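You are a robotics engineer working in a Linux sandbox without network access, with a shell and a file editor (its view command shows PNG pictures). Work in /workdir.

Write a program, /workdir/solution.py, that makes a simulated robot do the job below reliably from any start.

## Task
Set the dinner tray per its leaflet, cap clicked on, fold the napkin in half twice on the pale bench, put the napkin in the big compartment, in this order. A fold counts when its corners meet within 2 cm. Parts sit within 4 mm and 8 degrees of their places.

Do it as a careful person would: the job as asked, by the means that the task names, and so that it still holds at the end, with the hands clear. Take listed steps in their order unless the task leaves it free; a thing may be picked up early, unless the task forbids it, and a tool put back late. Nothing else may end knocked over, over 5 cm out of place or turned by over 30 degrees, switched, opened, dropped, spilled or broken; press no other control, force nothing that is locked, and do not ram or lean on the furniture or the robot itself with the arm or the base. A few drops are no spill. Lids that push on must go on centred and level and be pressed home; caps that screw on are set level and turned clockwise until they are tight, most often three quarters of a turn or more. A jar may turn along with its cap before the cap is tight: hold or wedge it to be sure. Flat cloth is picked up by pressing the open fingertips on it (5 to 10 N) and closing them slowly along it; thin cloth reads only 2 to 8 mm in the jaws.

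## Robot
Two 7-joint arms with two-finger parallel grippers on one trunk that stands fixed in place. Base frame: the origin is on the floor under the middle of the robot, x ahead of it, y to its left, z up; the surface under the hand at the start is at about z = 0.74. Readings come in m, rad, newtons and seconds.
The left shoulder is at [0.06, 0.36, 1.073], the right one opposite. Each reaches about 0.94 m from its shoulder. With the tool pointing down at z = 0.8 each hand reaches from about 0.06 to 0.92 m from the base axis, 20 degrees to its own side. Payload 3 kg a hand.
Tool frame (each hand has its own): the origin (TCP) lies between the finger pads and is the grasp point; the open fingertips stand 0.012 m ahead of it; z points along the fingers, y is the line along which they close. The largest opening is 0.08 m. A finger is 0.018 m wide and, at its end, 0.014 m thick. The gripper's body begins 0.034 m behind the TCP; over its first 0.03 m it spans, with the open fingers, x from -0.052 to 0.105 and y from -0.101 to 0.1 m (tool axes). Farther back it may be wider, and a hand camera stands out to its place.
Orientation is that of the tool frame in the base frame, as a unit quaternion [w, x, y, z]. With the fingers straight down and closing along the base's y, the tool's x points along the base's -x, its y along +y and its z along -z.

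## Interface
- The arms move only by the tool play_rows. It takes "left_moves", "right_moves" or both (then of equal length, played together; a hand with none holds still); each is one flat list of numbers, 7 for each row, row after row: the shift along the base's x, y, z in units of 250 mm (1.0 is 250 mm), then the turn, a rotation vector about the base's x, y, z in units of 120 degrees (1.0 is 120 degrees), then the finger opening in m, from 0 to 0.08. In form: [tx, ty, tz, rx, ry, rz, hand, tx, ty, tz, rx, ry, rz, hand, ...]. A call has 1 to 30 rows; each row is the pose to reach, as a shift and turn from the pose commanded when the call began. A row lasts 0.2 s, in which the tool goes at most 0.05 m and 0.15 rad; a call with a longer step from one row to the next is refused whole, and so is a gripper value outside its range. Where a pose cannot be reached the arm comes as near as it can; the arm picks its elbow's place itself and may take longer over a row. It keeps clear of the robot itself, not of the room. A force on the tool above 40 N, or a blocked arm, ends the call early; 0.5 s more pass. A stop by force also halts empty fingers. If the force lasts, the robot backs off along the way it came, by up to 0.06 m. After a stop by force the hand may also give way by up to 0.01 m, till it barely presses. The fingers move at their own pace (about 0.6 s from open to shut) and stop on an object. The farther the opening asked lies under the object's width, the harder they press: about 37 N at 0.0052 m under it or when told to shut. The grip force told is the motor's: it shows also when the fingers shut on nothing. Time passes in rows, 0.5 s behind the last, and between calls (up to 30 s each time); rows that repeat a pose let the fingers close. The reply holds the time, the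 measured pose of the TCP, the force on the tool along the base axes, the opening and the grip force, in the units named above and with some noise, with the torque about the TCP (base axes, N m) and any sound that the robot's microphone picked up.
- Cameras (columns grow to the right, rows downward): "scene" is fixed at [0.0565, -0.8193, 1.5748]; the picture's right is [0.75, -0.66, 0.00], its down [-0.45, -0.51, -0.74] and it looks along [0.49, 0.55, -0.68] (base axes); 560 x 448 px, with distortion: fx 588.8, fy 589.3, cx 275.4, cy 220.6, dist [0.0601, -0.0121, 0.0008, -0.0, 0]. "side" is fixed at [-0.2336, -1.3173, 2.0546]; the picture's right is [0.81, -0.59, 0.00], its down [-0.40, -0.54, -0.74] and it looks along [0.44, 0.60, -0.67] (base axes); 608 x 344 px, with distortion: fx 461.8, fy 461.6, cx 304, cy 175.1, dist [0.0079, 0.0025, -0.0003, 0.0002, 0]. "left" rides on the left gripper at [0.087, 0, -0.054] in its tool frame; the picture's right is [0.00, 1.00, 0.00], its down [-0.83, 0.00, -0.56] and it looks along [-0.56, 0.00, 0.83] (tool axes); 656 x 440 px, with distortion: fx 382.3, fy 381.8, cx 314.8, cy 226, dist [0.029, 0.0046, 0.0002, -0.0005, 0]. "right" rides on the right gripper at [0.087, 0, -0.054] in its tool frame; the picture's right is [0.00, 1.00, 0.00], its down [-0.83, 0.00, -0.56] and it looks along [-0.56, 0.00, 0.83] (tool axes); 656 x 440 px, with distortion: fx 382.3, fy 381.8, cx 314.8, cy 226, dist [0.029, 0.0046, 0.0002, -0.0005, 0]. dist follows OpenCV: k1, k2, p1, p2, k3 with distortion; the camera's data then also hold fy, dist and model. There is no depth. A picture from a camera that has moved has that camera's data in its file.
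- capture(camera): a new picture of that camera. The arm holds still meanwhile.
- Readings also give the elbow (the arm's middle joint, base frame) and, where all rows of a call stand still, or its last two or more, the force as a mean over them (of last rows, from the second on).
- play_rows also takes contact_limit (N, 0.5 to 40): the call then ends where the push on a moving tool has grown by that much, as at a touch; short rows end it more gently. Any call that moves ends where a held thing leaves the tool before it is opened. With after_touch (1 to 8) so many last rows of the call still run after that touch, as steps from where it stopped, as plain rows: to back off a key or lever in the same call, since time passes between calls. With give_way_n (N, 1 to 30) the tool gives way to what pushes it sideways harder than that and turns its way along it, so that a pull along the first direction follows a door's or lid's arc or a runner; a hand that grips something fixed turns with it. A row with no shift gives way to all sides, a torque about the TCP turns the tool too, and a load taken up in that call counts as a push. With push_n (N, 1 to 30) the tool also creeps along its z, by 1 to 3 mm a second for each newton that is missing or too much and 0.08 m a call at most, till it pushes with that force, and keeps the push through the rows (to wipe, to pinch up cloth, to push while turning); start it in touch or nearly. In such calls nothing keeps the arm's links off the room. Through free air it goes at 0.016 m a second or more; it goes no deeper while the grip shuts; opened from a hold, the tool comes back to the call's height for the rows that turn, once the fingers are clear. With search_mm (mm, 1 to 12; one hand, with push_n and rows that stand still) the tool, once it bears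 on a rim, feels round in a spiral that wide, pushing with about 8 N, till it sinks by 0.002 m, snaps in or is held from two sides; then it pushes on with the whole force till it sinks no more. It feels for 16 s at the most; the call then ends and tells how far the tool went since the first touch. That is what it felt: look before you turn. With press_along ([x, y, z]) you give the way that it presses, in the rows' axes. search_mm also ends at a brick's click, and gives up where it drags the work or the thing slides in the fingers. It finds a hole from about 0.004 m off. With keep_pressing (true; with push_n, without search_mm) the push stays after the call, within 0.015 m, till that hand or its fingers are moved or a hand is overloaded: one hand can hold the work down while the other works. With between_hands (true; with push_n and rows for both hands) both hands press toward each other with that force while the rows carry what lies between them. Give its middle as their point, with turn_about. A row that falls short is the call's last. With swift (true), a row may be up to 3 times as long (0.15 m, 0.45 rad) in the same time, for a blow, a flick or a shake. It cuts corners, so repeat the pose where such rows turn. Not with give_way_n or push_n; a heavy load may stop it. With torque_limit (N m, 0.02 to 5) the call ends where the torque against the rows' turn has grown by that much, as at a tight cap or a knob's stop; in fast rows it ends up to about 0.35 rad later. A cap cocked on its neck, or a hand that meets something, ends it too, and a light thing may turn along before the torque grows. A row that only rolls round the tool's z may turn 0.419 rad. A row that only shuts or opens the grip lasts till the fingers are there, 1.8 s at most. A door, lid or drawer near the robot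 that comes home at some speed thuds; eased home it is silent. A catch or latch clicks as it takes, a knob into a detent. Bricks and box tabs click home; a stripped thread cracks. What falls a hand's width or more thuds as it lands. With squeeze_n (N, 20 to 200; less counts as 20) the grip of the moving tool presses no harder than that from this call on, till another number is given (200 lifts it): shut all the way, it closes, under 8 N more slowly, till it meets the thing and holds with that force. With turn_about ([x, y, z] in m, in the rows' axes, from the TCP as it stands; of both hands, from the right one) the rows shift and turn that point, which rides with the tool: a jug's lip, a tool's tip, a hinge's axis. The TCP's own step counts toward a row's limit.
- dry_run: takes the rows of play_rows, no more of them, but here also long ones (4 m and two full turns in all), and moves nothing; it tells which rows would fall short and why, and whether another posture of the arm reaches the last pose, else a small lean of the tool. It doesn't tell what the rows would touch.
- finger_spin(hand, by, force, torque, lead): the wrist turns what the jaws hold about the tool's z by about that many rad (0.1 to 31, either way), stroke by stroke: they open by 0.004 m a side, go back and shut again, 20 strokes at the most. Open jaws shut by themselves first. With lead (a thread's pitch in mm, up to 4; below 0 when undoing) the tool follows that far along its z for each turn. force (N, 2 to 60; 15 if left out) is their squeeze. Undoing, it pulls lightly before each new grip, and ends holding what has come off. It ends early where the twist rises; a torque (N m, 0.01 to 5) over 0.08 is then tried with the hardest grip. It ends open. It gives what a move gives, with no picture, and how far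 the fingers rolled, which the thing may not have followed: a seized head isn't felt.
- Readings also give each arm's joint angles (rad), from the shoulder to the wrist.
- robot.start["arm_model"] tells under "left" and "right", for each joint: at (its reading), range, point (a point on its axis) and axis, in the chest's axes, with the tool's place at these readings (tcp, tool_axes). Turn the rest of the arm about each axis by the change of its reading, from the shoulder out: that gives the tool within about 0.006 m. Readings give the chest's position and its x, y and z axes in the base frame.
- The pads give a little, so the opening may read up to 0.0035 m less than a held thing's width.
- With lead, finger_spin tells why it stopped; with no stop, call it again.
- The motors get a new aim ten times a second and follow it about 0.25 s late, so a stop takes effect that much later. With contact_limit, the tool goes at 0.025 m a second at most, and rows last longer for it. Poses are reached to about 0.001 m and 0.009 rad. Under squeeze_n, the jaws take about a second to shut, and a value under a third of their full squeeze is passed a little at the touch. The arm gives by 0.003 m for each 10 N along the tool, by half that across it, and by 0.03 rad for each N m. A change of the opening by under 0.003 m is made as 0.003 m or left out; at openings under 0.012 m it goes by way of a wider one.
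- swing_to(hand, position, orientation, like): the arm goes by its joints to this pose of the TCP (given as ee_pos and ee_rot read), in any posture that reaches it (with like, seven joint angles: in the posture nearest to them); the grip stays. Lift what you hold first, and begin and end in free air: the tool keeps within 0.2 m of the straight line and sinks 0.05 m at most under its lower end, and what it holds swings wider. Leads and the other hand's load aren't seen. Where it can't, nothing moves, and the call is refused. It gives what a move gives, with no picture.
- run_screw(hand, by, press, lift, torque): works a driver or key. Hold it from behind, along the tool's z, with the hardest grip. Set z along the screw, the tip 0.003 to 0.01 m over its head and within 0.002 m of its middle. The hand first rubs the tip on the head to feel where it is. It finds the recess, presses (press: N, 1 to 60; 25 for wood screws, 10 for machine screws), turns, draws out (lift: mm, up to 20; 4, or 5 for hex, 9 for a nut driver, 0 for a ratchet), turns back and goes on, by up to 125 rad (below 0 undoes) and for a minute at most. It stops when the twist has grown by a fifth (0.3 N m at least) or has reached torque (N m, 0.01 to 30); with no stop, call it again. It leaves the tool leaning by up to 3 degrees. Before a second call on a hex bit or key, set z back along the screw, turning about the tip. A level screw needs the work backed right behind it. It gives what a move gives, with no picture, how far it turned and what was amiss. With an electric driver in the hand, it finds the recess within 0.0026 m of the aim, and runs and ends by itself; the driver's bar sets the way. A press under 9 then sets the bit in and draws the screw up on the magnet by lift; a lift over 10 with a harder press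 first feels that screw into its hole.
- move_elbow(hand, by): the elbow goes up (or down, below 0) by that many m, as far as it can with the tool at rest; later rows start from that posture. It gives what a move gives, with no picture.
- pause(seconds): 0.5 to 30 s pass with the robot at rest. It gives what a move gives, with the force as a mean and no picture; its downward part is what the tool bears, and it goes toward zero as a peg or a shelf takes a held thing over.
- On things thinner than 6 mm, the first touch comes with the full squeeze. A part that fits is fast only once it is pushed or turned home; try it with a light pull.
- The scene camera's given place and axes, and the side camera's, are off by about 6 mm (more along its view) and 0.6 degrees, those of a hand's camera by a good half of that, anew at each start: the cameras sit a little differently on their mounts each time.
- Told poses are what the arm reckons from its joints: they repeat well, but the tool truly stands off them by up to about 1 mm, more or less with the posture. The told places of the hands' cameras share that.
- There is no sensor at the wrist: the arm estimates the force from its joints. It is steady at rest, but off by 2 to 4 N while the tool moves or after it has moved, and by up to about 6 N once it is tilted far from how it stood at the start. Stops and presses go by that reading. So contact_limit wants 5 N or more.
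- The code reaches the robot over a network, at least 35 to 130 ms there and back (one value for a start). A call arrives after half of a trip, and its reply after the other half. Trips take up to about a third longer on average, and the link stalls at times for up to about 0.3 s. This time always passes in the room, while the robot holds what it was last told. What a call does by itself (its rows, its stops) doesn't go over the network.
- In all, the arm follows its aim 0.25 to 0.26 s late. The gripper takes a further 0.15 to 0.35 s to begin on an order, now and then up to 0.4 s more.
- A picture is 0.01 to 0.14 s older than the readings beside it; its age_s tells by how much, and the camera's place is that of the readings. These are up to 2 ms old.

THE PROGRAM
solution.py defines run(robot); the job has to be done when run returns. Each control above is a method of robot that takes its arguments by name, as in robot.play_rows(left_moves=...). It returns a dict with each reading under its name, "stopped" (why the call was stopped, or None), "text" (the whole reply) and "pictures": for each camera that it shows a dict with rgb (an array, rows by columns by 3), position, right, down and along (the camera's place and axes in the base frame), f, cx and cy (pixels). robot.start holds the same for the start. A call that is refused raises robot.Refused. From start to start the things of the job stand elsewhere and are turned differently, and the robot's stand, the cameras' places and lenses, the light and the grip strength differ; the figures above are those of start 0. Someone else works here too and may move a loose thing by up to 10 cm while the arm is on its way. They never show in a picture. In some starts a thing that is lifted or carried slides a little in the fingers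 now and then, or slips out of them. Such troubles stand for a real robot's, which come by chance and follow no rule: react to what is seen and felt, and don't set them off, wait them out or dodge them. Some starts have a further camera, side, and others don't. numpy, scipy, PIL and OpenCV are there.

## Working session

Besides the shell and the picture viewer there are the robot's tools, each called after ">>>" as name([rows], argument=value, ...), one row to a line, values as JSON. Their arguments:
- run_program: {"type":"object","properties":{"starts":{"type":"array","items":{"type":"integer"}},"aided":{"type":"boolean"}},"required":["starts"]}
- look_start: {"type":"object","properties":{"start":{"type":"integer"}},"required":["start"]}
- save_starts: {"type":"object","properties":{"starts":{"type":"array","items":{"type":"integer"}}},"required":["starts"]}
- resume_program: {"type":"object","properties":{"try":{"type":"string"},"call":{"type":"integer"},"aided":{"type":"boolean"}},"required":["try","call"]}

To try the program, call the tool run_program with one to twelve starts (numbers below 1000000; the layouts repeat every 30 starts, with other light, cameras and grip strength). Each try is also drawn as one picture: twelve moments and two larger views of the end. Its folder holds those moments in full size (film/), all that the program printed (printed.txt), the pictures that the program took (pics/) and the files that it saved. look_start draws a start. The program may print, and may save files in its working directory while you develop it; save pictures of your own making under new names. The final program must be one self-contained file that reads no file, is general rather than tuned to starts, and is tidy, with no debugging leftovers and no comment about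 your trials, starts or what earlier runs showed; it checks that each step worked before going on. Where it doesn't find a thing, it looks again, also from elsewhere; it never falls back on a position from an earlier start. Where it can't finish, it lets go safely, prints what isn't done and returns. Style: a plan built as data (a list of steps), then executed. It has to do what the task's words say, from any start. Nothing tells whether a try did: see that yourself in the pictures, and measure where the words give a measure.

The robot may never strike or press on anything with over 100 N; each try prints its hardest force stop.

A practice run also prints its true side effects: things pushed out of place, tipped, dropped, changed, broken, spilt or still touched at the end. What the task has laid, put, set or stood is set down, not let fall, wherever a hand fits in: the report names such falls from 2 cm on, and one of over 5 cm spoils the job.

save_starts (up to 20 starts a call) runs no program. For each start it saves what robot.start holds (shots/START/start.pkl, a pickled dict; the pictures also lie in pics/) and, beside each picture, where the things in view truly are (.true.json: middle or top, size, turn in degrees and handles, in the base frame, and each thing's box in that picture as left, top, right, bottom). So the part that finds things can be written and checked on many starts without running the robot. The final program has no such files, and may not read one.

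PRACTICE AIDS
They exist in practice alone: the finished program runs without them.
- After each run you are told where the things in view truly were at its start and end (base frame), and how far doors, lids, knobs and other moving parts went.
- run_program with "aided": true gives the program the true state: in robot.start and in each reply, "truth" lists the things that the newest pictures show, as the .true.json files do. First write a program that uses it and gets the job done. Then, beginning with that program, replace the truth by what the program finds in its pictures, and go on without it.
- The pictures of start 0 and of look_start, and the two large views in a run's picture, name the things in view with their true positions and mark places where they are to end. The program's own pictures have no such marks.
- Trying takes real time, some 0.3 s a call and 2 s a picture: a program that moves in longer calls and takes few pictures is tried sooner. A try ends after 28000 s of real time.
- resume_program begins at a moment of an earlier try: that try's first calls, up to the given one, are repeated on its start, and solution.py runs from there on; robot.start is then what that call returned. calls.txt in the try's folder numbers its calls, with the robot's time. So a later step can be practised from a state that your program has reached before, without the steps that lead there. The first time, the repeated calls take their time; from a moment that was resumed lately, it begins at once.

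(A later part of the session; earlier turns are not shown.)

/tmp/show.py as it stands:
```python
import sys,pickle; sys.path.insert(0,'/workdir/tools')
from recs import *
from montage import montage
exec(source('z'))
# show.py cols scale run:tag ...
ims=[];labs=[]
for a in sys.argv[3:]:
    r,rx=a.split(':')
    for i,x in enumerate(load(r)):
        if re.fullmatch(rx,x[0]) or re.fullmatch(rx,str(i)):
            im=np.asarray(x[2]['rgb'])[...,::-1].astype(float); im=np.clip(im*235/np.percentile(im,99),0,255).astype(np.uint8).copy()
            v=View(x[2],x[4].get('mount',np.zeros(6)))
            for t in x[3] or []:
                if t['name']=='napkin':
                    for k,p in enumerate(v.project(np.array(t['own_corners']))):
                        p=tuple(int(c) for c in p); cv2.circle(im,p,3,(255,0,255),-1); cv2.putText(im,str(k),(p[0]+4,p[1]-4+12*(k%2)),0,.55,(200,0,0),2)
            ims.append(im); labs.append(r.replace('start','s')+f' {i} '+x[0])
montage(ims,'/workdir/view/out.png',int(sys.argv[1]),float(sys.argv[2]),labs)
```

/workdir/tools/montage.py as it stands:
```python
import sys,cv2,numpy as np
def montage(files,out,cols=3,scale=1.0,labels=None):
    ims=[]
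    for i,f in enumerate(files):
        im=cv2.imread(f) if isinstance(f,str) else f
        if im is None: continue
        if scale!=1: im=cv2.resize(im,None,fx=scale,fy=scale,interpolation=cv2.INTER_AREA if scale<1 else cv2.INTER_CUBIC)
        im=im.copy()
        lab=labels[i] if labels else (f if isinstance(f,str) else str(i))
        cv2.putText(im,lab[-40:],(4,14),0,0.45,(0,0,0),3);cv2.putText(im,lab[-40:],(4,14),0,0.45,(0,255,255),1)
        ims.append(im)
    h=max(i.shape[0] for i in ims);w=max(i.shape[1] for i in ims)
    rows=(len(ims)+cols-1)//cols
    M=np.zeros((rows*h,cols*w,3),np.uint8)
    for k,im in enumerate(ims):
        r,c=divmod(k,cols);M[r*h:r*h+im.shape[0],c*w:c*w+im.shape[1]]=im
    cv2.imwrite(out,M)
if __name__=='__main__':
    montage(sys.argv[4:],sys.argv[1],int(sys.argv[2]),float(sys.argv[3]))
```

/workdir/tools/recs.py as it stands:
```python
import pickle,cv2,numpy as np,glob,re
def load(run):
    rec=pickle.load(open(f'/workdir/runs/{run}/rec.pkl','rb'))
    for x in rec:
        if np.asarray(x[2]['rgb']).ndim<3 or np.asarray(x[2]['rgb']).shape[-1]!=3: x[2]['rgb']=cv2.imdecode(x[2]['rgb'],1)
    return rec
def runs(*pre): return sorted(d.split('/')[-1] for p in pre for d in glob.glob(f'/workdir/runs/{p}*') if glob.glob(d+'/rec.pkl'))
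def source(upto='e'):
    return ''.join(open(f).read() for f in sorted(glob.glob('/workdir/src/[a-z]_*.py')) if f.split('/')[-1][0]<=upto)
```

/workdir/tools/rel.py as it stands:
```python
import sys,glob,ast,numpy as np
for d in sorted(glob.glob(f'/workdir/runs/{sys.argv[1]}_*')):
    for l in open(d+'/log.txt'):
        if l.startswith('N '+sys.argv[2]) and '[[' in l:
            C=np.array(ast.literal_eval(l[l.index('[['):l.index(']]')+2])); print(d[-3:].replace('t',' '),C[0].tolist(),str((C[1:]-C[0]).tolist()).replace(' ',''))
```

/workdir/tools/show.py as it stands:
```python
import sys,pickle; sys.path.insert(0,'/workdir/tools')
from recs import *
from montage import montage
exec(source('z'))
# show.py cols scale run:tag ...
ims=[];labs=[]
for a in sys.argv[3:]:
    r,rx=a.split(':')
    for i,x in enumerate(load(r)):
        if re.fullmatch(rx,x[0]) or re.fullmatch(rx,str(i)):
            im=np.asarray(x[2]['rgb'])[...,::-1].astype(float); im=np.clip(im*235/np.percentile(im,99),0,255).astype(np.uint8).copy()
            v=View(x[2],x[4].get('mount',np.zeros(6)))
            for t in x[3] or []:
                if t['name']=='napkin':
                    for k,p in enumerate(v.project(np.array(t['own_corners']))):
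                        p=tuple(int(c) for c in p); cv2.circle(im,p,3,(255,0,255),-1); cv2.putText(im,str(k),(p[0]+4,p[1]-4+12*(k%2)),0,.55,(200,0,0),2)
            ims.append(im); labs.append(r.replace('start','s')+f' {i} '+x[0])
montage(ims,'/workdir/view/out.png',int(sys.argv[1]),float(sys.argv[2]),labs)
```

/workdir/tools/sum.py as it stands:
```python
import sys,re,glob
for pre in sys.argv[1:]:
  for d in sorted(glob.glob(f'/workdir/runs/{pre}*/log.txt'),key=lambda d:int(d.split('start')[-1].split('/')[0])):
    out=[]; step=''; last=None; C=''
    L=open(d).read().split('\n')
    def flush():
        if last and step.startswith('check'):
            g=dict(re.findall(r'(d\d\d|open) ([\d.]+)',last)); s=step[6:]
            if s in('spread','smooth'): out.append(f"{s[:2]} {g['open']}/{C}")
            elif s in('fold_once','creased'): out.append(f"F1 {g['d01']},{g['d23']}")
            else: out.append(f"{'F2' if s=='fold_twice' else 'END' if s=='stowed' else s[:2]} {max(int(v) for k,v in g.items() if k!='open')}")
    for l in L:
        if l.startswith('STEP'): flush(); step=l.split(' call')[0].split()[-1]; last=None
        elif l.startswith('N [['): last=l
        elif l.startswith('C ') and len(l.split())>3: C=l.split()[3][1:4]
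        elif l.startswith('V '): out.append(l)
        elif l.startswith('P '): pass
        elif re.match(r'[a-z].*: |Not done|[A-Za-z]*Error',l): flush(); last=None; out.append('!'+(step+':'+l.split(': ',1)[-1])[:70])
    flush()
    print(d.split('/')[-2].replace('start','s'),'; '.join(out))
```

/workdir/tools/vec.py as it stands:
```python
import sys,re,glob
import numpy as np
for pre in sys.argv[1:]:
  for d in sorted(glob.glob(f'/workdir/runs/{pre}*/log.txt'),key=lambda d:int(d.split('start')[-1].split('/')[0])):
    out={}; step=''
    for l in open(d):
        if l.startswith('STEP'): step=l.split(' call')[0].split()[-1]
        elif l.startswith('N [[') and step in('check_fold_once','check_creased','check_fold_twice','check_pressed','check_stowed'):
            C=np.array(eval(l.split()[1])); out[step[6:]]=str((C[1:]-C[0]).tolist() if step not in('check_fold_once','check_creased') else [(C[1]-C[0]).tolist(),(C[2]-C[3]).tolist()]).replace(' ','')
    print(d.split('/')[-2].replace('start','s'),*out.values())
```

>>> run_program(starts=[32,33,34,36,37,38,39,41,42,44,47,50], aided=true)

```text
start 32: the program ran to its end; ended at 279 s after 120 calls; force stops 0; side effects: none; picture: runs/113_start32/film.png
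truly, at the start (base frame, m): tea cup middle [0.449, 0.182, 0.78], turned -95.0 degrees; dipping dish middle [0.442, 0.1, 0.757], turned -95.0 degrees; vinegar flask middle [0.435, 0.024, 0.779], turned -95.0 degrees; tea cup lid middle [0.523, 0.135, 0.758], turned -95.0 degrees; walnut chopstick middle [0.353, 0.11, 0.759], turned -95.0 degrees; walnut chopstick middle [0.387, 0.107, 0.759], turned -95.0 degrees; flask cap middle [0.515, 0.045, 0.754], turned -95.0 degrees; napkin middle [0.672, 0.265, 0.757], its own corners [[0.613, 0.327, 0.741], [0.594, 0.187, 0.741], [0.751, 0.199, 0.741], [0.734, 0.344, 0.741]], 25% lying open; pale bench top [0.696, -0.25, 0.74], turned -90.0 degrees; big compartment top [0.576, -0.525, 0.745], turned -90.0 degrees; dinner tray leaflet middle [0.768, -0.142, 0.873], turned -82.0 degrees; grey prep tray middle [0.445, 0.102, 0.748], turned -95.0 degrees; dinner tray middle [0.521, -0.525, 0.748], turned -90.0 degrees; bamboo peg middle [0.509, 0.525, 0.791], turned -90.0 degrees; bamboo peg middle [0.465, 0.525, 0.791], turned -90.0 degrees; bamboo peg middle [0.553, 0.525, 0.791], turned -90.0 degrees
truly, at the end (base frame, m): tea cup middle [0.449, 0.182, 0.78], turned -95.0 degrees; dipping dish middle [0.442, 0.1, 0.757], turned -95.0 degrees; vinegar flask middle [0.435, 0.024, 0.779], turned -97.0 degrees; tea cup lid middle [0.523, 0.135, 0.758], turned -95.0 degrees; walnut chopstick middle [0.353, 0.11, 0.759], turned -95.0 degrees; walnut chopstick middle [0.387, 0.107, 0.759], turned -95.0 degrees; flask cap middle [0.515, 0.045, 0.754], turned -95.0 degrees; napkin middle [0.582, -0.521, 0.749], its own corners [[0.521, -0.421, 0.747], [0.526, -0.422, 0.747], [0.54, -0.435, 0.757], [0.536, -0.43, 0.756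]], 26% lying open; pale bench top [0.696, -0.25, 0.74], turned -90.0 degrees; big compartment top [0.576, -0.525, 0.745], turned -90.0 degrees; dinner tray middle [0.521, -0.525, 0.748], turned -90.0 degrees; bamboo peg middle [0.465, 0.525, 0.791], turned -90.0 degrees; bamboo peg middle [0.509, 0.525, 0.791], turned -90.0 degrees; bamboo peg middle [0.465, 0.57, 0.791], turned -90.0 degrees; bamboo peg middle [0.553, 0.525, 0.791], turned -90.0 degrees; bamboo peg middle [0.509, 0.57, 0.791], turned -90.0 degrees

start 33: the program ran to its end; ended at 282 s after 125 calls; force stops 0; side effects: none; picture: runs/113_start33/film.png
truly, at the start (base frame, m): tea cup middle [0.434, 0.193, 0.78], turned -90.0 degrees; dipping dish middle [0.434, 0.111, 0.757], turned -90.0 degrees; vinegar flask middle [0.433, 0.035, 0.779], turned -90.0 degrees; tea cup lid middle [0.512, 0.152, 0.758], turned -90.0 degrees; walnut chopstick middle [0.345, 0.113, 0.759], turned -90.0 degrees; walnut chopstick middle [0.379, 0.113, 0.759], turned -90.0 degrees; flask cap middle [0.511, 0.062, 0.754], turned -90.0 degrees; napkin middle [0.672, 0.265, 0.757], its own corners [[0.613, 0.327, 0.741], [0.594, 0.187, 0.741], [0.751, 0.199, 0.741], [0.734, 0.344, 0.741]], 25% lying open; pale bench top [0.696, -0.25, 0.74], turned -90.0 degrees; big compartment top [0.576, -0.525, 0.745], turned -90.0 degrees; dinner tray leaflet middle [0.826, -0.26, 0.873], turned -95.0 degrees; bamboo peg middle [0.553, 0.525, 0.791], turned -90.0 degrees; bamboo peg middle [0.597, 0.525, 0.791], turned -90.0 degrees; bamboo peg middle [0.509, 0.525, 0.791], turned -90.0 degrees; bamboo peg middle [0.465, 0.525, 0.791], turned -90.0 degrees; grey prep tray middle [0.437, 0.113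, 0.748], turned -90.0 degrees
truly, at the end (base frame, m): tea cup middle [0.434, 0.193, 0.78], turned -90.0 degrees; dipping dish middle [0.434, 0.111, 0.757], turned -90.0 degrees; vinegar flask middle [0.433, 0.035, 0.779], turned -90.0 degrees; tea cup lid middle [0.512, 0.152, 0.758], turned -90.0 degrees; walnut chopstick middle [0.345, 0.113, 0.759], turned -90.0 degrees; walnut chopstick middle [0.379, 0.113, 0.759], turned -90.0 degrees; flask cap middle [0.511, 0.062, 0.754], turned -90.0 degrees; napkin middle [0.583, -0.528, 0.749], its own corners [[0.528, -0.42, 0.749], [0.535, -0.43, 0.749], [0.533, -0.449, 0.755], [0.528, -0.446, 0.758]], 27% lying open; pale bench top [0.696, -0.25, 0.74], turned -90.0 degrees; big compartment top [0.576, -0.525, 0.745], turned -90.0 degrees; dinner tray middle [0.521, -0.525, 0.748], turned -90.0 degrees; bamboo peg middle [0.465, 0.525, 0.791], turned -90.0 degrees; bamboo peg middle [0.509, 0.525, 0.791], turned -90.0 degrees; bamboo peg middle [0.465, 0.57, 0.791], turned -90.0 degrees; bamboo peg middle [0.553, 0.525, 0.791], turned -90.0 degrees; bamboo peg middle [0.509, 0.57, 0.791], turned -90.0 degrees

start 34: the program ran to its end; ended at 231 s after 99 calls; force stops 0; side effects: none; picture: runs/113_start34/film.png
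truly, at the start (base frame, m): tea cup middle [0.45, 0.17, 0.78], turned -92.0 degrees; dipping dish middle [0.447, 0.088, 0.757], turned -92.0 degrees; vinegar flask middle [0.444, 0.012, 0.779], turned -92.0 degrees; tea cup lid middle [0.526, 0.127, 0.758], turned -92.0 degrees; walnut chopstick middle [0.358, 0.093, 0.759], turned -92.0 degrees; walnut chopstick middle [0.392, 0.092, 0.759], turned -92.0 degrees; flask cap middle [0.523, 0.037, 0.754], turned -92.0 degrees; napkin middle [0.672, 0.265, 0.757], its own corners [[0.613, 0.327, 0.741], [0.594, 0.187, 0.741], [0.751, 0.199, 0.741], [0.734, 0.344, 0.741]], 25% lying open; pale bench top [0.696, -0.25, 0.74], turned -90.0 degrees; big compartment top [0.576, -0.525, 0.745], turned -90.0 degrees; grey prep tray middle [0.45, 0.09, 0.748], turned -92.0 degrees; bamboo peg middle [0.465, 0.525, 0.791], turned -90.0 degrees; bamboo peg middle [0.509, 0.525, 0.791], turned -90.0 degrees; bamboo peg middle [0.553, 0.525, 0.791], turned -90.0 degrees; dinner tray leaflet middle [0.847, -0.306, 0.873], turned -97.0 degrees; bamboo peg middle [0.597, 0.525, 0.791], turned -90.0 degrees
truly, at the end (base frame, m): tea cup middle [0.45, 0.17, 0.78], turned -92.0 degrees; dipping dish middle [0.447, 0.088, 0.757], turned -92.0 degrees; vinegar flask middle [0.444, 0.012, 0.779], turned -92.0 degrees; tea cup lid middle [0.526, 0.127, 0.758], turned -92.0 degrees; walnut chopstick middle [0.358, 0.093, 0.759], turned -92.0 degrees; walnut chopstick middle [0.392, 0.092, 0.759], turned -92.0 degrees; flask cap middle [0.523, 0.037, 0.754], turned -92.0 degrees; napkin middle [0.36, -0.25, 0.72], its own corners [[0.296, -0.095, 0.622], [0.297, -0.404, 0.636], [0.498, -0.4, 0.741], [0.484, -0.082, 0.741]], 67%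 lying open; pale bench top [0.696, -0.25, 0.74], turned -90.0 degrees; big compartment top [0.576, -0.525, 0.745], turned -90.0 degrees; bamboo peg middle [0.465, 0.525, 0.791], turned -90.0 degrees; bamboo peg middle [0.509, 0.525, 0.791], turned -90.0 degrees; bamboo peg middle [0.465, 0.57, 0.791], turned -90.0 degrees; bamboo peg middle [0.553, 0.525, 0.791], turned -90.0 degrees; bamboo peg middle [0.509, 0.57, 0.791], turned -90.0 degrees; bamboo peg middle [0.553, 0.57, 0.791], turned -90.0 degrees

start 36: the program ran to its end; ended at 289 s after 123 calls; force stops 0; side effects: none; picture: runs/113_start36/film.png
truly, at the start (base frame, m): tea cup middle [0.442, 0.18, 0.78], turned -86.0 degrees; dipping dish middle [0.449, 0.098, 0.757], turned -86.0 degrees; vinegar flask middle [0.455, 0.022, 0.779], turned -86.0 degrees; tea cup lid middle [0.523, 0.146, 0.758], turned -86.0 degrees; walnut chopstick middle [0.36, 0.093, 0.759], turned -86.0 degrees; walnut chopstick middle [0.394, 0.096, 0.759], turned -86.0 degrees; flask cap middle [0.53, 0.056, 0.754], turned -86.0 degrees; napkin middle [0.672, 0.264, 0.757], its own corners [[0.613, 0.327, 0.741], [0.594, 0.187, 0.741], [0.751, 0.198, 0.741], [0.734, 0.344, 0.741]], 25% lying open; pale bench top [0.696, -0.25, 0.74], turned -90.0 degrees; big compartment top [0.576, -0.525, 0.745], turned -90.0 degrees; grey prep tray middle [0.452, 0.1, 0.748], turned -86.0 degrees; dinner tray leaflet middle [0.823, -0.161, 0.873], turned -88.0 degrees; dinner tray middle [0.521, -0.525, 0.748], turned -90.0 degrees; bamboo peg middle [0.509, 0.525, 0.791], turned -90.0 degrees; bamboo peg middle [0.465, 0.525, 0.791], turned -90.0 degrees; bamboo peg middle [0.553, 0.525, 0.791], turned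 -90.0 degrees
truly, at the end (base frame, m): tea cup middle [0.442, 0.18, 0.78], turned -86.0 degrees; dipping dish middle [0.449, 0.098, 0.757], turned -86.0 degrees; vinegar flask middle [0.455, 0.022, 0.779], turned -86.0 degrees; tea cup lid middle [0.523, 0.146, 0.758], turned -86.0 degrees; walnut chopstick middle [0.36, 0.093, 0.759], turned -86.0 degrees; walnut chopstick middle [0.394, 0.096, 0.759], turned -86.0 degrees; flask cap middle [0.53, 0.056, 0.754], turned -86.0 degrees; napkin middle [0.581, -0.53, 0.752], its own corners [[0.498, -0.448, 0.747], [0.505, -0.454, 0.746], [0.519, -0.45, 0.751], [0.511, -0.453, 0.752]], 24% lying open; pale bench top [0.696, -0.25, 0.74], turned -90.0 degrees; big compartment top [0.576, -0.525, 0.745], turned -90.0 degrees; dinner tray middle [0.521, -0.525, 0.748], turned -90.0 degrees; bamboo peg middle [0.465, 0.525, 0.791], turned -90.0 degrees; bamboo peg middle [0.509, 0.525, 0.791], turned -90.0 degrees; bamboo peg middle [0.465, 0.57, 0.791], turned -90.0 degrees; bamboo peg middle [0.553, 0.525, 0.791], turned -90.0 degrees; bamboo peg middle [0.509, 0.57, 0.791], turned -90.0 degrees

start 37: the program ran to its end; ended at 134 s after 63 calls; force stops 0; side effects: none; picture: runs/113_start37/film.png
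truly, at the start (base frame, m): tea cup middle [0.453, 0.169, 0.78], turned -91.0 degrees; dipping dish middle [0.451, 0.087, 0.757], turned -91.0 degrees; vinegar flask middle [0.449, 0.011, 0.779], turned -91.0 degrees; tea cup lid middle [0.53, 0.127, 0.758], turned -91.0 degrees; walnut chopstick middle [0.362, 0.091, 0.759], turned -91.0 degrees; walnut chopstick middle [0.396, 0.09, 0.759], turned -91.0 degrees; flask cap middle [0.528, 0.037, 0.754], turned -91.0 degrees; napkin middle [0.672, 0.265, 0.757], its own corners [[0.613, 0.327, 0.741], [0.594, 0.187, 0.741], [0.751, 0.199, 0.741], [0.734, 0.344, 0.741]], 25% lying open; pale bench top [0.696, -0.25, 0.74], turned -90.0 degrees; big compartment top [0.576, -0.525, 0.745], turned -90.0 degrees; grey prep tray middle [0.454, 0.089, 0.748], turned -91.0 degrees; dinner tray leaflet middle [0.846, -0.253, 0.873], turned -84.0 degrees; bamboo peg middle [0.553, 0.525, 0.791], turned -90.0 degrees; bamboo peg middle [0.509, 0.525, 0.791], turned -90.0 degrees; bamboo peg middle [0.597, 0.525, 0.791], turned -90.0 degrees; bamboo peg middle [0.465, 0.525, 0.791], turned -90.0 degrees
truly, at the end (base frame, m): tea cup middle [0.453, 0.169, 0.78], turned -91.0 degrees; dipping dish middle [0.451, 0.087, 0.757], turned -91.0 degrees; vinegar flask middle [0.449, 0.011, 0.779], turned -91.0 degrees; tea cup lid middle [0.53, 0.127, 0.758], turned -91.0 degrees; walnut chopstick middle [0.362, 0.091, 0.759], turned -91.0 degrees; walnut chopstick middle [0.396, 0.09, 0.759], turned -91.0 degrees; flask cap middle [0.528, 0.037, 0.754], turned -91.0 degrees; napkin middle [0.48, -0.241, 0.747], its own corners [[0.361, -0.058, 0.743], [0.352, -0.321, 0.754], [0.588, -0.39, 0.741], [0.654, -0.126, 0.741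]], 72% lying open; pale bench top [0.696, -0.25, 0.74], turned -90.0 degrees; big compartment top [0.576, -0.525, 0.745], turned -90.0 degrees; bamboo peg middle [0.465, 0.525, 0.791], turned -90.0 degrees; bamboo peg middle [0.509, 0.525, 0.791], turned -90.0 degrees; bamboo peg middle [0.465, 0.57, 0.791], turned -90.0 degrees; bamboo peg middle [0.553, 0.525, 0.791], turned -90.0 degrees; bamboo peg middle [0.509, 0.57, 0.791], turned -90.0 degrees; peg block middle [0.531, 0.548, 0.749], turned -90.0 degrees

start 38: the program ran to its end; ended at 274 s after 123 calls; force stops 0; side effects: none; picture: runs/113_start38/film.png
truly, at the start (base frame, m): tea cup middle [0.448, 0.187, 0.78], turned -91.0 degrees; dipping dish middle [0.447, 0.105, 0.757], turned -91.0 degrees; vinegar flask middle [0.447, 0.029, 0.779], turned -91.0 degrees; tea cup lid middle [0.526, 0.146, 0.758], turned -91.0 degrees; walnut chopstick middle [0.358, 0.108, 0.759], turned -91.0 degrees; walnut chopstick middle [0.392, 0.108, 0.759], turned -91.0 degrees; flask cap middle [0.525, 0.056, 0.754], turned -91.0 degrees; napkin middle [0.672, 0.265, 0.757], its own corners [[0.613, 0.327, 0.741], [0.594, 0.187, 0.741], [0.751, 0.199, 0.741], [0.734, 0.344, 0.741]], 25% lying open; pale bench top [0.696, -0.25, 0.74], turned -90.0 degrees; big compartment top [0.576, -0.525, 0.745], turned -90.0 degrees; grey prep tray middle [0.45, 0.107, 0.748], turned -91.0 degrees; dinner tray leaflet middle [0.857, -0.216, 0.873], turned -100.0 degrees; bamboo peg middle [0.597, 0.525, 0.791], turned -90.0 degrees; bamboo peg middle [0.553, 0.525, 0.791], turned -90.0 degrees; bamboo peg middle [0.509, 0.525, 0.791], turned -90.0 degrees; chopstick cup middle [0.686, 0.548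, 0.79], turned -90.0 degrees
truly, at the end (base frame, m): tea cup middle [0.448, 0.187, 0.78], turned -91.0 degrees; dipping dish middle [0.447, 0.105, 0.757], turned -91.0 degrees; vinegar flask middle [0.447, 0.029, 0.779], turned -91.0 degrees; tea cup lid middle [0.526, 0.146, 0.758], turned -91.0 degrees; walnut chopstick middle [0.358, 0.108, 0.759], turned -91.0 degrees; walnut chopstick middle [0.392, 0.108, 0.759], turned -91.0 degrees; flask cap middle [0.525, 0.056, 0.754], turned -91.0 degrees; napkin middle [0.583, -0.525, 0.748], its own corners [[0.519, -0.427, 0.751], [0.523, -0.434, 0.746], [0.534, -0.441, 0.756], [0.529, -0.434, 0.755]], 27% lying open; pale bench top [0.696, -0.25, 0.74], turned -90.0 degrees; big compartment top [0.576, -0.525, 0.745], turned -90.0 degrees; dinner tray middle [0.521, -0.525, 0.748], turned -90.0 degrees; bamboo peg middle [0.465, 0.525, 0.791], turned -90.0 degrees; bamboo peg middle [0.509, 0.525, 0.791], turned -90.0 degrees; bamboo peg middle [0.465, 0.57, 0.791], turned -90.0 degrees; bamboo peg middle [0.553, 0.525, 0.791], turned -90.0 degrees; bamboo peg middle [0.509, 0.57, 0.791], turned -90.0 degrees

start 39: the program ran to its end; ended at 347 s after 165 calls; force stops 0; side effects: none; picture: runs/113_start39/film.png
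truly, at the start (base frame, m): tea cup middle [0.429, 0.186, 0.78], turned -89.0 degrees; dipping dish middle [0.43, 0.104, 0.757], turned -89.0 degrees; vinegar flask middle [0.431, 0.028, 0.779], turned -89.0 degrees; tea cup lid middle [0.507, 0.147, 0.758], turned -89.0 degrees; walnut chopstick middle [0.341, 0.105, 0.759], turned -89.0 degrees; walnut chopstick middle [0.375, 0.105, 0.759], turned -89.0 degrees; flask cap middle [0.508, 0.057, 0.754], turned -89.0 degrees; napkin middle [0.672, 0.265, 0.757], its own corners [[0.613, 0.327, 0.741], [0.594, 0.187, 0.741], [0.751, 0.199, 0.741], [0.734, 0.344, 0.741]], 25% lying open; pale bench top [0.696, -0.25, 0.74], turned -90.0 degrees; big compartment top [0.576, -0.525, 0.745], turned -90.0 degrees; grey prep tray middle [0.433, 0.106, 0.748], turned -89.0 degrees; bamboo peg middle [0.553, 0.525, 0.791], turned -90.0 degrees; bamboo peg middle [0.597, 0.525, 0.791], turned -90.0 degrees; bamboo peg middle [0.509, 0.525, 0.791], turned -90.0 degrees; bamboo peg middle [0.465, 0.525, 0.791], turned -90.0 degrees; dinner tray leaflet middle [0.87, -0.243, 0.873], turned -84.0 degrees
truly, at the end (base frame, m): tea cup middle [0.429, 0.186, 0.78], turned -89.0 degrees; dipping dish middle [0.43, 0.104, 0.757], turned -89.0 degrees; vinegar flask middle [0.431, 0.028, 0.779], turned -89.0 degrees; tea cup lid middle [0.507, 0.147, 0.758], turned -89.0 degrees; walnut chopstick middle [0.341, 0.105, 0.759], turned -89.0 degrees; walnut chopstick middle [0.375, 0.105, 0.759], turned -89.0 degrees; flask cap middle [0.508, 0.057, 0.754], turned -89.0 degrees; napkin middle [0.569, -0.522, 0.75], its own corners [[0.486, -0.454, 0.746], [0.491, -0.466, 0.746], [0.508, -0.435, 0.752], [0.493, -0.435, 0.746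]], 27% lying open; pale bench top [0.696, -0.25, 0.74], turned -90.0 degrees; big compartment top [0.576, -0.525, 0.745], turned -90.0 degrees; dinner tray middle [0.521, -0.525, 0.748], turned -90.0 degrees; bamboo peg middle [0.465, 0.525, 0.791], turned -90.0 degrees; bamboo peg middle [0.509, 0.525, 0.791], turned -90.0 degrees; bamboo peg middle [0.465, 0.57, 0.791], turned -90.0 degrees; bamboo peg middle [0.553, 0.525, 0.791], turned -90.0 degrees; bamboo peg middle [0.509, 0.57, 0.791], turned -90.0 degrees

start 41: the program ran to its end; ended at 296 s after 126 calls; force stops 0; side effects: none; picture: runs/113_start41/film.png
truly, at the start (base frame, m): tea cup middle [0.459, 0.198, 0.78], turned -90.0 degrees; dipping dish middle [0.46, 0.116, 0.757], turned -90.0 degrees; vinegar flask middle [0.46, 0.04, 0.779], turned -90.0 degrees; tea cup lid middle [0.537, 0.158, 0.758], turned -90.0 degrees; walnut chopstick middle [0.371, 0.117, 0.759], turned -90.0 degrees; walnut chopstick middle [0.405, 0.117, 0.759], turned -90.0 degrees; flask cap middle [0.538, 0.068, 0.754], turned -90.0 degrees; napkin middle [0.672, 0.264, 0.757], its own corners [[0.613, 0.327, 0.741], [0.594, 0.187, 0.741], [0.751, 0.198, 0.741], [0.734, 0.344, 0.741]], 25% lying open; pale bench top [0.696, -0.25, 0.74], turned -90.0 degrees; big compartment top [0.576, -0.525, 0.745], turned -90.0 degrees; bamboo peg middle [0.597, 0.525, 0.791], turned -90.0 degrees; bamboo peg middle [0.553, 0.525, 0.791], turned -90.0 degrees; bamboo peg middle [0.509, 0.525, 0.791], turned -90.0 degrees; bamboo peg middle [0.465, 0.525, 0.791], turned -90.0 degrees; bamboo peg middle [0.597, 0.57, 0.791], turned -90.0 degrees; bamboo peg middle [0.553, 0.57, 0.791], turned -90.0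 degrees
truly, at the end (base frame, m): tea cup middle [0.459, 0.198, 0.78], turned -90.0 degrees; dipping dish middle [0.46, 0.116, 0.757], turned -90.0 degrees; vinegar flask middle [0.46, 0.04, 0.779], turned -90.0 degrees; tea cup lid middle [0.537, 0.158, 0.758], turned -90.0 degrees; walnut chopstick middle [0.371, 0.117, 0.759], turned -90.0 degrees; walnut chopstick middle [0.405, 0.117, 0.759], turned -90.0 degrees; flask cap middle [0.538, 0.068, 0.754], turned -90.0 degrees; napkin middle [0.58, -0.522, 0.75], its own corners [[0.512, -0.426, 0.746], [0.517, -0.433, 0.746], [0.524, -0.443, 0.755], [0.521, -0.436, 0.754]], 25% lying open; pale bench top [0.696, -0.25, 0.74], turned -90.0 degrees; big compartment top [0.576, -0.525, 0.745], turned -90.0 degrees; dinner tray middle [0.521, -0.525, 0.748], turned -90.0 degrees; bamboo peg middle [0.465, 0.525, 0.791], turned -90.0 degrees; bamboo peg middle [0.509, 0.525, 0.791], turned -90.0 degrees; bamboo peg middle [0.465, 0.57, 0.791], turned -90.0 degrees; bamboo peg middle [0.553, 0.525, 0.791], turned -90.0 degrees; bamboo peg middle [0.509, 0.57, 0.791], turned -90.0 degrees

start 42: the program ran to its end; ended at 224 s after 100 calls; force stops 0; side effects: none; picture: runs/113_start42/film.png
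truly, at the start (base frame, m): tea cup middle [0.441, 0.177, 0.78], turned -93.0 degrees; dipping dish middle [0.438, 0.095, 0.757], turned -93.0 degrees; vinegar flask middle [0.434, 0.019, 0.779], turned -93.0 degrees; tea cup lid middle [0.517, 0.133, 0.758], turned -93.0 degrees; walnut chopstick middle [0.349, 0.101, 0.759], turned -93.0 degrees; walnut chopstick middle [0.383, 0.099, 0.759], turned -93.0 degrees; flask cap middle [0.513, 0.043, 0.754], turned -93.0 degrees; napkin middle [0.672, 0.264, 0.757], its own corners [[0.613, 0.327, 0.741], [0.594, 0.187, 0.741], [0.751, 0.198, 0.741], [0.734, 0.344, 0.741]], 25% lying open; pale bench top [0.696, -0.25, 0.74], turned -90.0 degrees; big compartment top [0.576, -0.525, 0.745], turned -90.0 degrees; dinner tray leaflet middle [0.748, -0.129, 0.873], turned -89.0 degrees; dinner tray middle [0.521, -0.525, 0.748], turned -90.0 degrees; grey prep tray middle [0.441, 0.097, 0.748], turned -93.0 degrees; bamboo peg middle [0.597, 0.525, 0.791], turned -90.0 degrees; bamboo peg middle [0.553, 0.525, 0.791], turned -90.0 degrees; bamboo peg middle [0.509, 0.525, 0.791], turned -90.0 degrees
truly, at the end (base frame, m): tea cup middle [0.441, 0.177, 0.78], turned -93.0 degrees; dipping dish middle [0.438, 0.095, 0.757], turned -93.0 degrees; vinegar flask middle [0.434, 0.019, 0.779], turned -93.0 degrees; tea cup lid middle [0.517, 0.133, 0.758], turned -93.0 degrees; walnut chopstick middle [0.349, 0.101, 0.759], turned -93.0 degrees; walnut chopstick middle [0.383, 0.099, 0.759], turned -93.0 degrees; flask cap middle [0.513, 0.043, 0.754], turned -93.0 degrees; napkin middle [0.396, -0.242, 0.735], its own corners [[0.29, -0.095, 0.66], [0.3, -0.377, 0.701], [0.557, -0.385, 0.741], [0.527, -0.07, 0.741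]], 84% lying open; pale bench top [0.696, -0.25, 0.74], turned -90.0 degrees; big compartment top [0.576, -0.525, 0.745], turned -90.0 degrees; dinner tray middle [0.521, -0.525, 0.748], turned -90.0 degrees

start 44: the program ran to its end; ended at 356 s after 159 calls; force stops 0; side effects: none; picture: runs/113_start44/film.png
truly, at the start (base frame, m): tea cup middle [0.455, 0.172, 0.78], turned -91.0 degrees; dipping dish middle [0.453, 0.09, 0.757], turned -91.0 degrees; vinegar flask middle [0.451, 0.014, 0.779], turned -91.0 degrees; tea cup lid middle [0.532, 0.13, 0.758], turned -91.0 degrees; walnut chopstick middle [0.364, 0.095, 0.759], turned -91.0 degrees; walnut chopstick middle [0.398, 0.094, 0.759], turned -91.0 degrees; flask cap middle [0.53, 0.041, 0.754], turned -91.0 degrees; napkin middle [0.672, 0.264, 0.757], its own corners [[0.613, 0.327, 0.741], [0.594, 0.187, 0.741], [0.751, 0.198, 0.741], [0.734, 0.344, 0.741]], 25% lying open; pale bench top [0.696, -0.25, 0.74], turned -90.0 degrees; big compartment top [0.576, -0.525, 0.745], turned -90.0 degrees; bamboo peg middle [0.509, 0.525, 0.791], turned -90.0 degrees; bamboo peg middle [0.553, 0.525, 0.791], turned -90.0 degrees; bamboo peg middle [0.465, 0.525, 0.791], turned -90.0 degrees; grey prep tray middle [0.456, 0.092, 0.748], turned -91.0 degrees; bamboo peg middle [0.597, 0.525, 0.791], turned -90.0 degrees; dinner tray leaflet middle [0.82, -0.354, 0.873], turned -93.0 degrees
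truly, at the end (base frame, m): tea cup middle [0.455, 0.172, 0.78], turned -91.0 degrees; dipping dish middle [0.453, 0.09, 0.757], turned -91.0 degrees; vinegar flask middle [0.451, 0.014, 0.779], turned -91.0 degrees; tea cup lid middle [0.532, 0.13, 0.758], turned -91.0 degrees; walnut chopstick middle [0.364, 0.095, 0.759], turned -91.0 degrees; walnut chopstick middle [0.398, 0.094, 0.759], turned -91.0 degrees; flask cap middle [0.53, 0.041, 0.754], turned -91.0 degrees; napkin middle [0.574, -0.534, 0.751], its own corners [[0.499, -0.453, 0.746], [0.508, -0.46, 0.746], [0.506, -0.455, 0.756], [0.502, -0.45, 0.746]], 26% lying open; pale bench top [0.696, -0.25, 0.74], turned -90.0 degrees; big compartment top [0.576, -0.525, 0.745], turned -90.0 degrees; dinner tray middle [0.521, -0.525, 0.748], turned -90.0 degrees; dinner tray leaflet middle [0.82, -0.354, 0.873], turned -93.0 degrees; bamboo peg middle [0.465, 0.525, 0.791], turned -90.0 degrees; bamboo peg middle [0.509, 0.525, 0.791], turned -90.0 degrees; bamboo peg middle [0.465, 0.57, 0.791], turned -90.0 degrees; bamboo peg middle [0.553, 0.525, 0.791], turned -90.0 degrees

start 47: the program ran to its end; ended at 304 s after 131 calls; force stops 0; side effects: none; picture: runs/113_start47/film.png
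truly, at the start (base frame, m): tea cup middle [0.431, 0.166, 0.78], turned -90.0 degrees; dipping dish middle [0.432, 0.084, 0.757], turned -90.0 degrees; vinegar flask middle [0.432, 0.008, 0.779], turned -90.0 degrees; tea cup lid middle [0.509, 0.127, 0.758], turned -90.0 degrees; walnut chopstick middle [0.343, 0.086, 0.759], turned -90.0 degrees; walnut chopstick middle [0.377, 0.086, 0.759], turned -90.0 degrees; flask cap middle [0.51, 0.037, 0.754], turned -90.0 degrees; napkin middle [0.672, 0.264, 0.757], its own corners [[0.613, 0.327, 0.741], [0.594, 0.187, 0.741], [0.751, 0.198, 0.741], [0.734, 0.344, 0.741]], 25% lying open; pale bench top [0.696, -0.25, 0.74], turned -90.0 degrees; big compartment top [0.576, -0.525, 0.745], turned -90.0 degrees; grey prep tray middle [0.435, 0.086, 0.748], turned -90.0 degrees; dinner tray leaflet middle [0.77, -0.17, 0.873], turned -93.0 degrees; bamboo peg middle [0.553, 0.525, 0.791], turned -90.0 degrees; bamboo peg middle [0.509, 0.525, 0.791], turned -90.0 degrees; bamboo peg middle [0.597, 0.525, 0.791], turned -90.0 degrees; bamboo peg middle [0.465, 0.525, 0.791], turned -90.0 degrees
truly, at the end (base frame, m): tea cup middle [0.431, 0.166, 0.78], turned -90.0 degrees; dipping dish middle [0.432, 0.084, 0.757], turned -90.0 degrees; vinegar flask middle [0.432, 0.009, 0.779], turned -89.0 degrees; tea cup lid middle [0.509, 0.127, 0.758], turned -90.0 degrees; walnut chopstick middle [0.343, 0.086, 0.759], turned -90.0 degrees; walnut chopstick middle [0.377, 0.086, 0.759], turned -90.0 degrees; flask cap middle [0.51, 0.037, 0.754], turned -90.0 degrees; napkin middle [0.582, -0.532, 0.751], its own corners [[0.507, -0.443, 0.758], [0.529, -0.462, 0.753], [0.521, -0.453, 0.764], [0.518, -0.454, 0.765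]], 25% lying open; pale bench top [0.696, -0.25, 0.74], turned -90.0 degrees; big compartment top [0.576, -0.525, 0.745], turned -90.0 degrees; dinner tray middle [0.521, -0.525, 0.748], turned -90.0 degrees; bamboo peg middle [0.465, 0.525, 0.791], turned -90.0 degrees; bamboo peg middle [0.509, 0.525, 0.791], turned -90.0 degrees; bamboo peg middle [0.465, 0.57, 0.791], turned -90.0 degrees; bamboo peg middle [0.553, 0.525, 0.791], turned -90.0 degrees; bamboo peg middle [0.509, 0.57, 0.791], turned -90.0 degrees

start 50: the program ran to its end; ended at 287 s after 127 calls; force stops 0; side effects: none; picture: runs/113_start50/film.png
truly, at the start (base frame, m): tea cup middle [0.495, 0.222, 0.78], turned -86.0 degrees; dipping dish middle [0.5, 0.14, 0.757], turned -86.0 degrees; vinegar flask middle [0.505, 0.064, 0.779], turned -86.0 degrees; tea cup lid middle [0.576, 0.187, 0.758], turned -86.0 degrees; walnut chopstick middle [0.411, 0.137, 0.759], turned -86.0 degrees; walnut chopstick middle [0.445, 0.139, 0.759], turned -86.0 degrees; flask cap middle [0.581, 0.097, 0.754], turned -86.0 degrees; napkin middle [0.722, 0.315, 0.757], its own corners [[0.663, 0.377, 0.741], [0.644, 0.237, 0.741], [0.801, 0.249, 0.741], [0.784, 0.394, 0.741]], 25% lying open; pale bench top [0.746, -0.2, 0.74], turned -90.0 degrees; big compartment top [0.626, -0.475, 0.745], turned -90.0 degrees; grey prep tray middle [0.503, 0.142, 0.748], turned -86.0 degrees; dinner tray leaflet middle [0.927, -0.195, 0.873], turned -108.0 degrees; bamboo peg middle [0.515, 0.575, 0.791], turned -90.0 degrees; bamboo peg middle [0.559, 0.575, 0.791], turned -90.0 degrees; bamboo peg middle [0.603, 0.575, 0.791], turned -90.0 degrees; bamboo peg middle [0.647, 0.575,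 0.791], turned -90.0 degrees
truly, at the end (base frame, m): tea cup middle [0.495, 0.222, 0.78], turned -86.0 degrees; dipping dish middle [0.5, 0.14, 0.757], turned -86.0 degrees; vinegar flask middle [0.505, 0.064, 0.779], turned -86.0 degrees; tea cup lid middle [0.576, 0.187, 0.758], turned -86.0 degrees; walnut chopstick middle [0.411, 0.137, 0.759], turned -86.0 degrees; walnut chopstick middle [0.445, 0.139, 0.759], turned -86.0 degrees; flask cap middle [0.581, 0.097, 0.754], turned -86.0 degrees; napkin middle [0.63, -0.472, 0.749], its own corners [[0.568, -0.374, 0.752], [0.57, -0.38, 0.747], [0.579, -0.391, 0.757], [0.573, -0.387, 0.757]], 25% lying open; pale bench top [0.746, -0.2, 0.74], turned -90.0 degrees; big compartment top [0.626, -0.475, 0.745], turned -90.0 degrees; dinner tray middle [0.571, -0.475, 0.748], turned -90.0 degrees; bamboo peg middle [0.515, 0.575, 0.791], turned -90.0 degrees; bamboo peg middle [0.559, 0.575, 0.791], turned -90.0 degrees; bamboo peg middle [0.515, 0.62, 0.791], turned -90.0 degrees; bamboo peg middle [0.603, 0.575, 0.791], turned -90.0 degrees; bamboo peg middle [0.559, 0.62, 0.791], turned -90.0 degrees
```

```bash
cd /workdir; python3 tools/sum.py 113; python3 tools/vec.py 113; python3 tools/scoops.py 113; python3 tools/rel.py 113 "\(released\|iron\)" ; for d in runs/113_*; do echo ${d: -2} $(grep "^N released\|^N iron" $d/log.txt | python3 -c "
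import sys,ast,numpy as np
for l in sys.stdin:
    if '[[' in l:
        C=np.array(ast.literal_eval(l[l.index('[['):l.index(']]')+2])); print(C[0,0],str((C[2:]-C[0]).tolist()).replace(' ',''))"); done
```

```text
113_s32 sp 0.93/.88; sm 0.98/.93; F1 12,9; F2 28; pr 26; END 26
113_s33 sp 0.91/.86; sm 1.0/.94; F1 16,7; F2 29; pr 27; END 30
113_s34 sp 0.87/.82; sm 0.92/.87; sm 0.93/.86; sm 0.85/.75; sm 0.67/.59; !check_smooth:smooth the napkin; fold the napkin in half; fold it in ha
113_s36 sp 0.95/.90; sm 1.0/.94; F1 11,7; F2 21; pr 18; END 21
113_s37 sp 0.72/.68; !spread:the napkin is nowhere to be seen; sp 0.72/.69; !check_spread:spread the napkin on the bench; smooth the napkin; fold t
113_s38 sp 0.93/.88; sm 0.99/.94; F1 12,6; F2 21; pr 19; END 21
113_s39 sp 0.95/.90; sm 1.0/.94; F1 13,6; !fold_twice:a layer of the napkin stayed on the bench; F2 319; !fold_twice:a layer of the napkin stayed on the bench; F2 319; F2 47; pr 47; END 36
113_s41 sp 0.95/.90; sm 0.99/.94; F1 13,7; F2 23; pr 21; END 23
113_s42 sp 0.87/.82; sm 0.94/.89; sm 0.98/.90; sm 0.96/.87; !check_smooth:the left arm fell short; !check_smooth:the left arm fell short; !check_smooth:smooth the napkin; fold the napkin in half; fold it in ha
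113_s44 sp 0.88/.82; sm 0.96/.89; sm 1.0/.92; F1 12,7; !fold_twice:a layer of the napkin stayed on the bench; F2 315; F2 25; pr 25; END 12
113_s47 sp 0.91/.86; sm 0.97/.91; sm 0.99/.93; F1 32,11; F2 31; pr 31; END 29
113_s50 sp 0.94/.88; sm 1.0/.94; F1 14,9; F2 21; pr 19; END 21
113_s32 [[4,-11,3],[4,-8,-2]] [[6,-9,0],[24,-7,12],[19,-3,13]] [[6,-9,0],[23,-6,10],[17,-2,9]] [[5,-1,0],[19,-14,10],[15,-9,9]]
113_s33 [[9,-13,3],[3,-6,-1]] [[8,-13,1],[12,-22,14],[9,-18,14]] [[8,-13,1],[11,-22,12],[8,-18,13]] [[7,-10,0],[5,-29,6],[0,-26,9]]
113_s34
113_s36 [[5,-10,1],[3,-6,-1]] [[6,-10,0],[17,-7,11],[15,-2,10]] [[5,-10,0],[15,-7,7],[13,-3,7]] [[7,-6,-1],[21,-2,4],[13,-5,5]]
113_s37
113_s38 [[6,-10,-3],[2,-6,-1]] [[4,-10,-5],[19,-6,8],[15,0,8]] [[5,-9,-4],[17,-5,6],[14,0,6]] [[4,-7,-5],[15,-14,5],[10,-7,4]]
113_s39 [[6,-11,0],[3,-5,-1]] [[5,-19,0],[27,22,7],[10,23,0]] [[5,-19,0],[27,22,6],[10,23,0]] [[5,-12,0],[22,19,6],[7,19,0]]
113_s41 [[8,-10,0],[4,-6,-1]] [[6,-9,0],[19,-5,12],[14,-1,10]] [[6,-10,0],[18,-5,10],[13,-2,8]] [[5,-7,0],[12,-17,9],[9,-10,8]]
113_s42
113_s44 [[5,-11,1],[3,-6,-1]] [[8,-9,0],[16,11,13],[10,15,0]] [[8,-10,0],[15,10,10],[10,15,0]] [[9,-7,0],[7,-2,10],[3,3,0]]
113_s47 [[20,-23,9],[7,-8,-2]] [[23,-20,2],[15,-4,7],[12,0,7]] [[23,-21,1],[15,-4,6],[12,0,5]] [[22,-19,-5],[14,-10,6],[11,-11,7]]
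113_s50 [[0,-11,-8],[3,-8,-1]] [[-1,-9,-9],[13,-12,6],[6,-5,3]] [[2,-10,-5],[14,-12,6],[8,-6,6]] [[2,-6,-5],[11,-17,5],[5,-13,5]]
113 0.044, 14, (1.5, 3.2), 0.047  | 32:ok(3,3) 33:ok(4,11) 36:ok(6,10) 38:ok(3,3) 39:MISS(12,10) 39:MISS(12,3) 39:up(3,3) 41:ok(3,5) 44:MISS(9,7) 44:up(2,2) 47:ok(3,8) 50:ok(3,12)
32 409 [[29,-7,18],[24,-3,19]] 417 [[27,-7,17],[23,-4,18]] 418 [[24,-7,12],[19,-3,13]]
33 472 [[68,-16,4],[65,-12,8]] 477 [[16,-24,18],[9,-18,16]] 478 [[12,-22,14],[9,-18,14]]
34
36 463 [[37,-6,22],[26,0,20]] 470 [[33,-8,22],[23,-4,20]] 471 [[17,-7,11],[15,-2,10]]
37
38 470 [[31,-3,15],[25,2,15]] 475 [[29,-5,14],[23,-1,14]] 477 [[19,-6,8],[15,0,8]]
39 467 [[68,11,5],[74,11,20]] 473 [[30,20,9],[12,23,0]] 476 [[27,22,7],[10,23,0]]
41 465 [[27,-3,17],[23,0,18]] 473 [[26,-4,16],[21,-2,18]] 474 [[19,-5,12],[14,-1,10]]
42
44 468 [[60,5,3],[56,7,22]] 468 [[16,10,14],[9,15,0]] 470 [[16,11,13],[10,15,0]]
47 411 [[41,-8,23],[32,-4,26]] 417 [[34,-10,25],[19,-4,24]] 419 [[15,-4,7],[12,0,7]]
50 520 [[26,-13,12],[13,-6,11]] 526 [[23,-14,12],[12,-7,10]] 528 [[13,-12,6],[6,-5,3]]
```

```bash
cd /workdir; python3 tools/show.py 4 0.5 "113_start34:12|13|14|15" "113_start37:12|13|14" "113_start44:14" "113_start42:13|14|15|16" "113_start47:13|14|15|16"; for s in 34 37 42 47 44 36; do echo $s $(grep "^P " runs/113_start$s/log.txt | head -2);  grep -A8 "check_spread call" runs/113_start$s/log.txt | grep "^N" | head -1| cut -c1-130; done
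```

```text
34 P [('right', 0.002, 28.6)] P [('left', 0.0026, 5.0)]
N [[375,-63,741],[341,-328,741],[625,-395,741],[650,-75,741]] open 0.87 d01 267 d23 321 d03 275 d12 292 d02 416 d13 399
37 P [('right', 0.0021, 22.9)] P [('left', 0.0021, 22.3)]
N [[361,-58,743],[352,-321,754],[588,-390,741],[654,-126,741]] open 0.72 d01 263 d23 272 d03 301 d12 246 d02 402 d13 360
42 P [('right', 0.0026, 11.2)] P [('left', 0.0018, 35.7)]
N [[328,-68,742],[326,-345,741],[618,-400,741],[642,-99,747]] open 0.87 d01 277 d23 302 d03 316 d12 297 d02 441 d13 401
47 P [('right', 0.0025, 15.9)] P [('left', 0.0019, 35.6)]
N [[333,-57,742],[327,-350,741],[617,-396,741],[635,-76,741]] open 0.91 d01 293 d23 321 d03 303 d12 294 d02 442 d13 412
44 P [('right', 0.0019, 45.1)] P [('left', 0.0024, 8.9)]
N [[358,-63,744],[339,-349,741],[625,-395,741],[643,-75,741]] open 0.88 d01 287 d23 321 d03 285 d12 290 d02 426 d13 409
36 P [('right', 0.0023, 23.2)] P [('left', 0.0023, 22.5)]
N [[354,-60,747],[346,-353,741],[661,-384,741],[666,-63,741]] open 0.95 d01 293 d23 321 d03 312 d12 317 d02 446 d13 432
```

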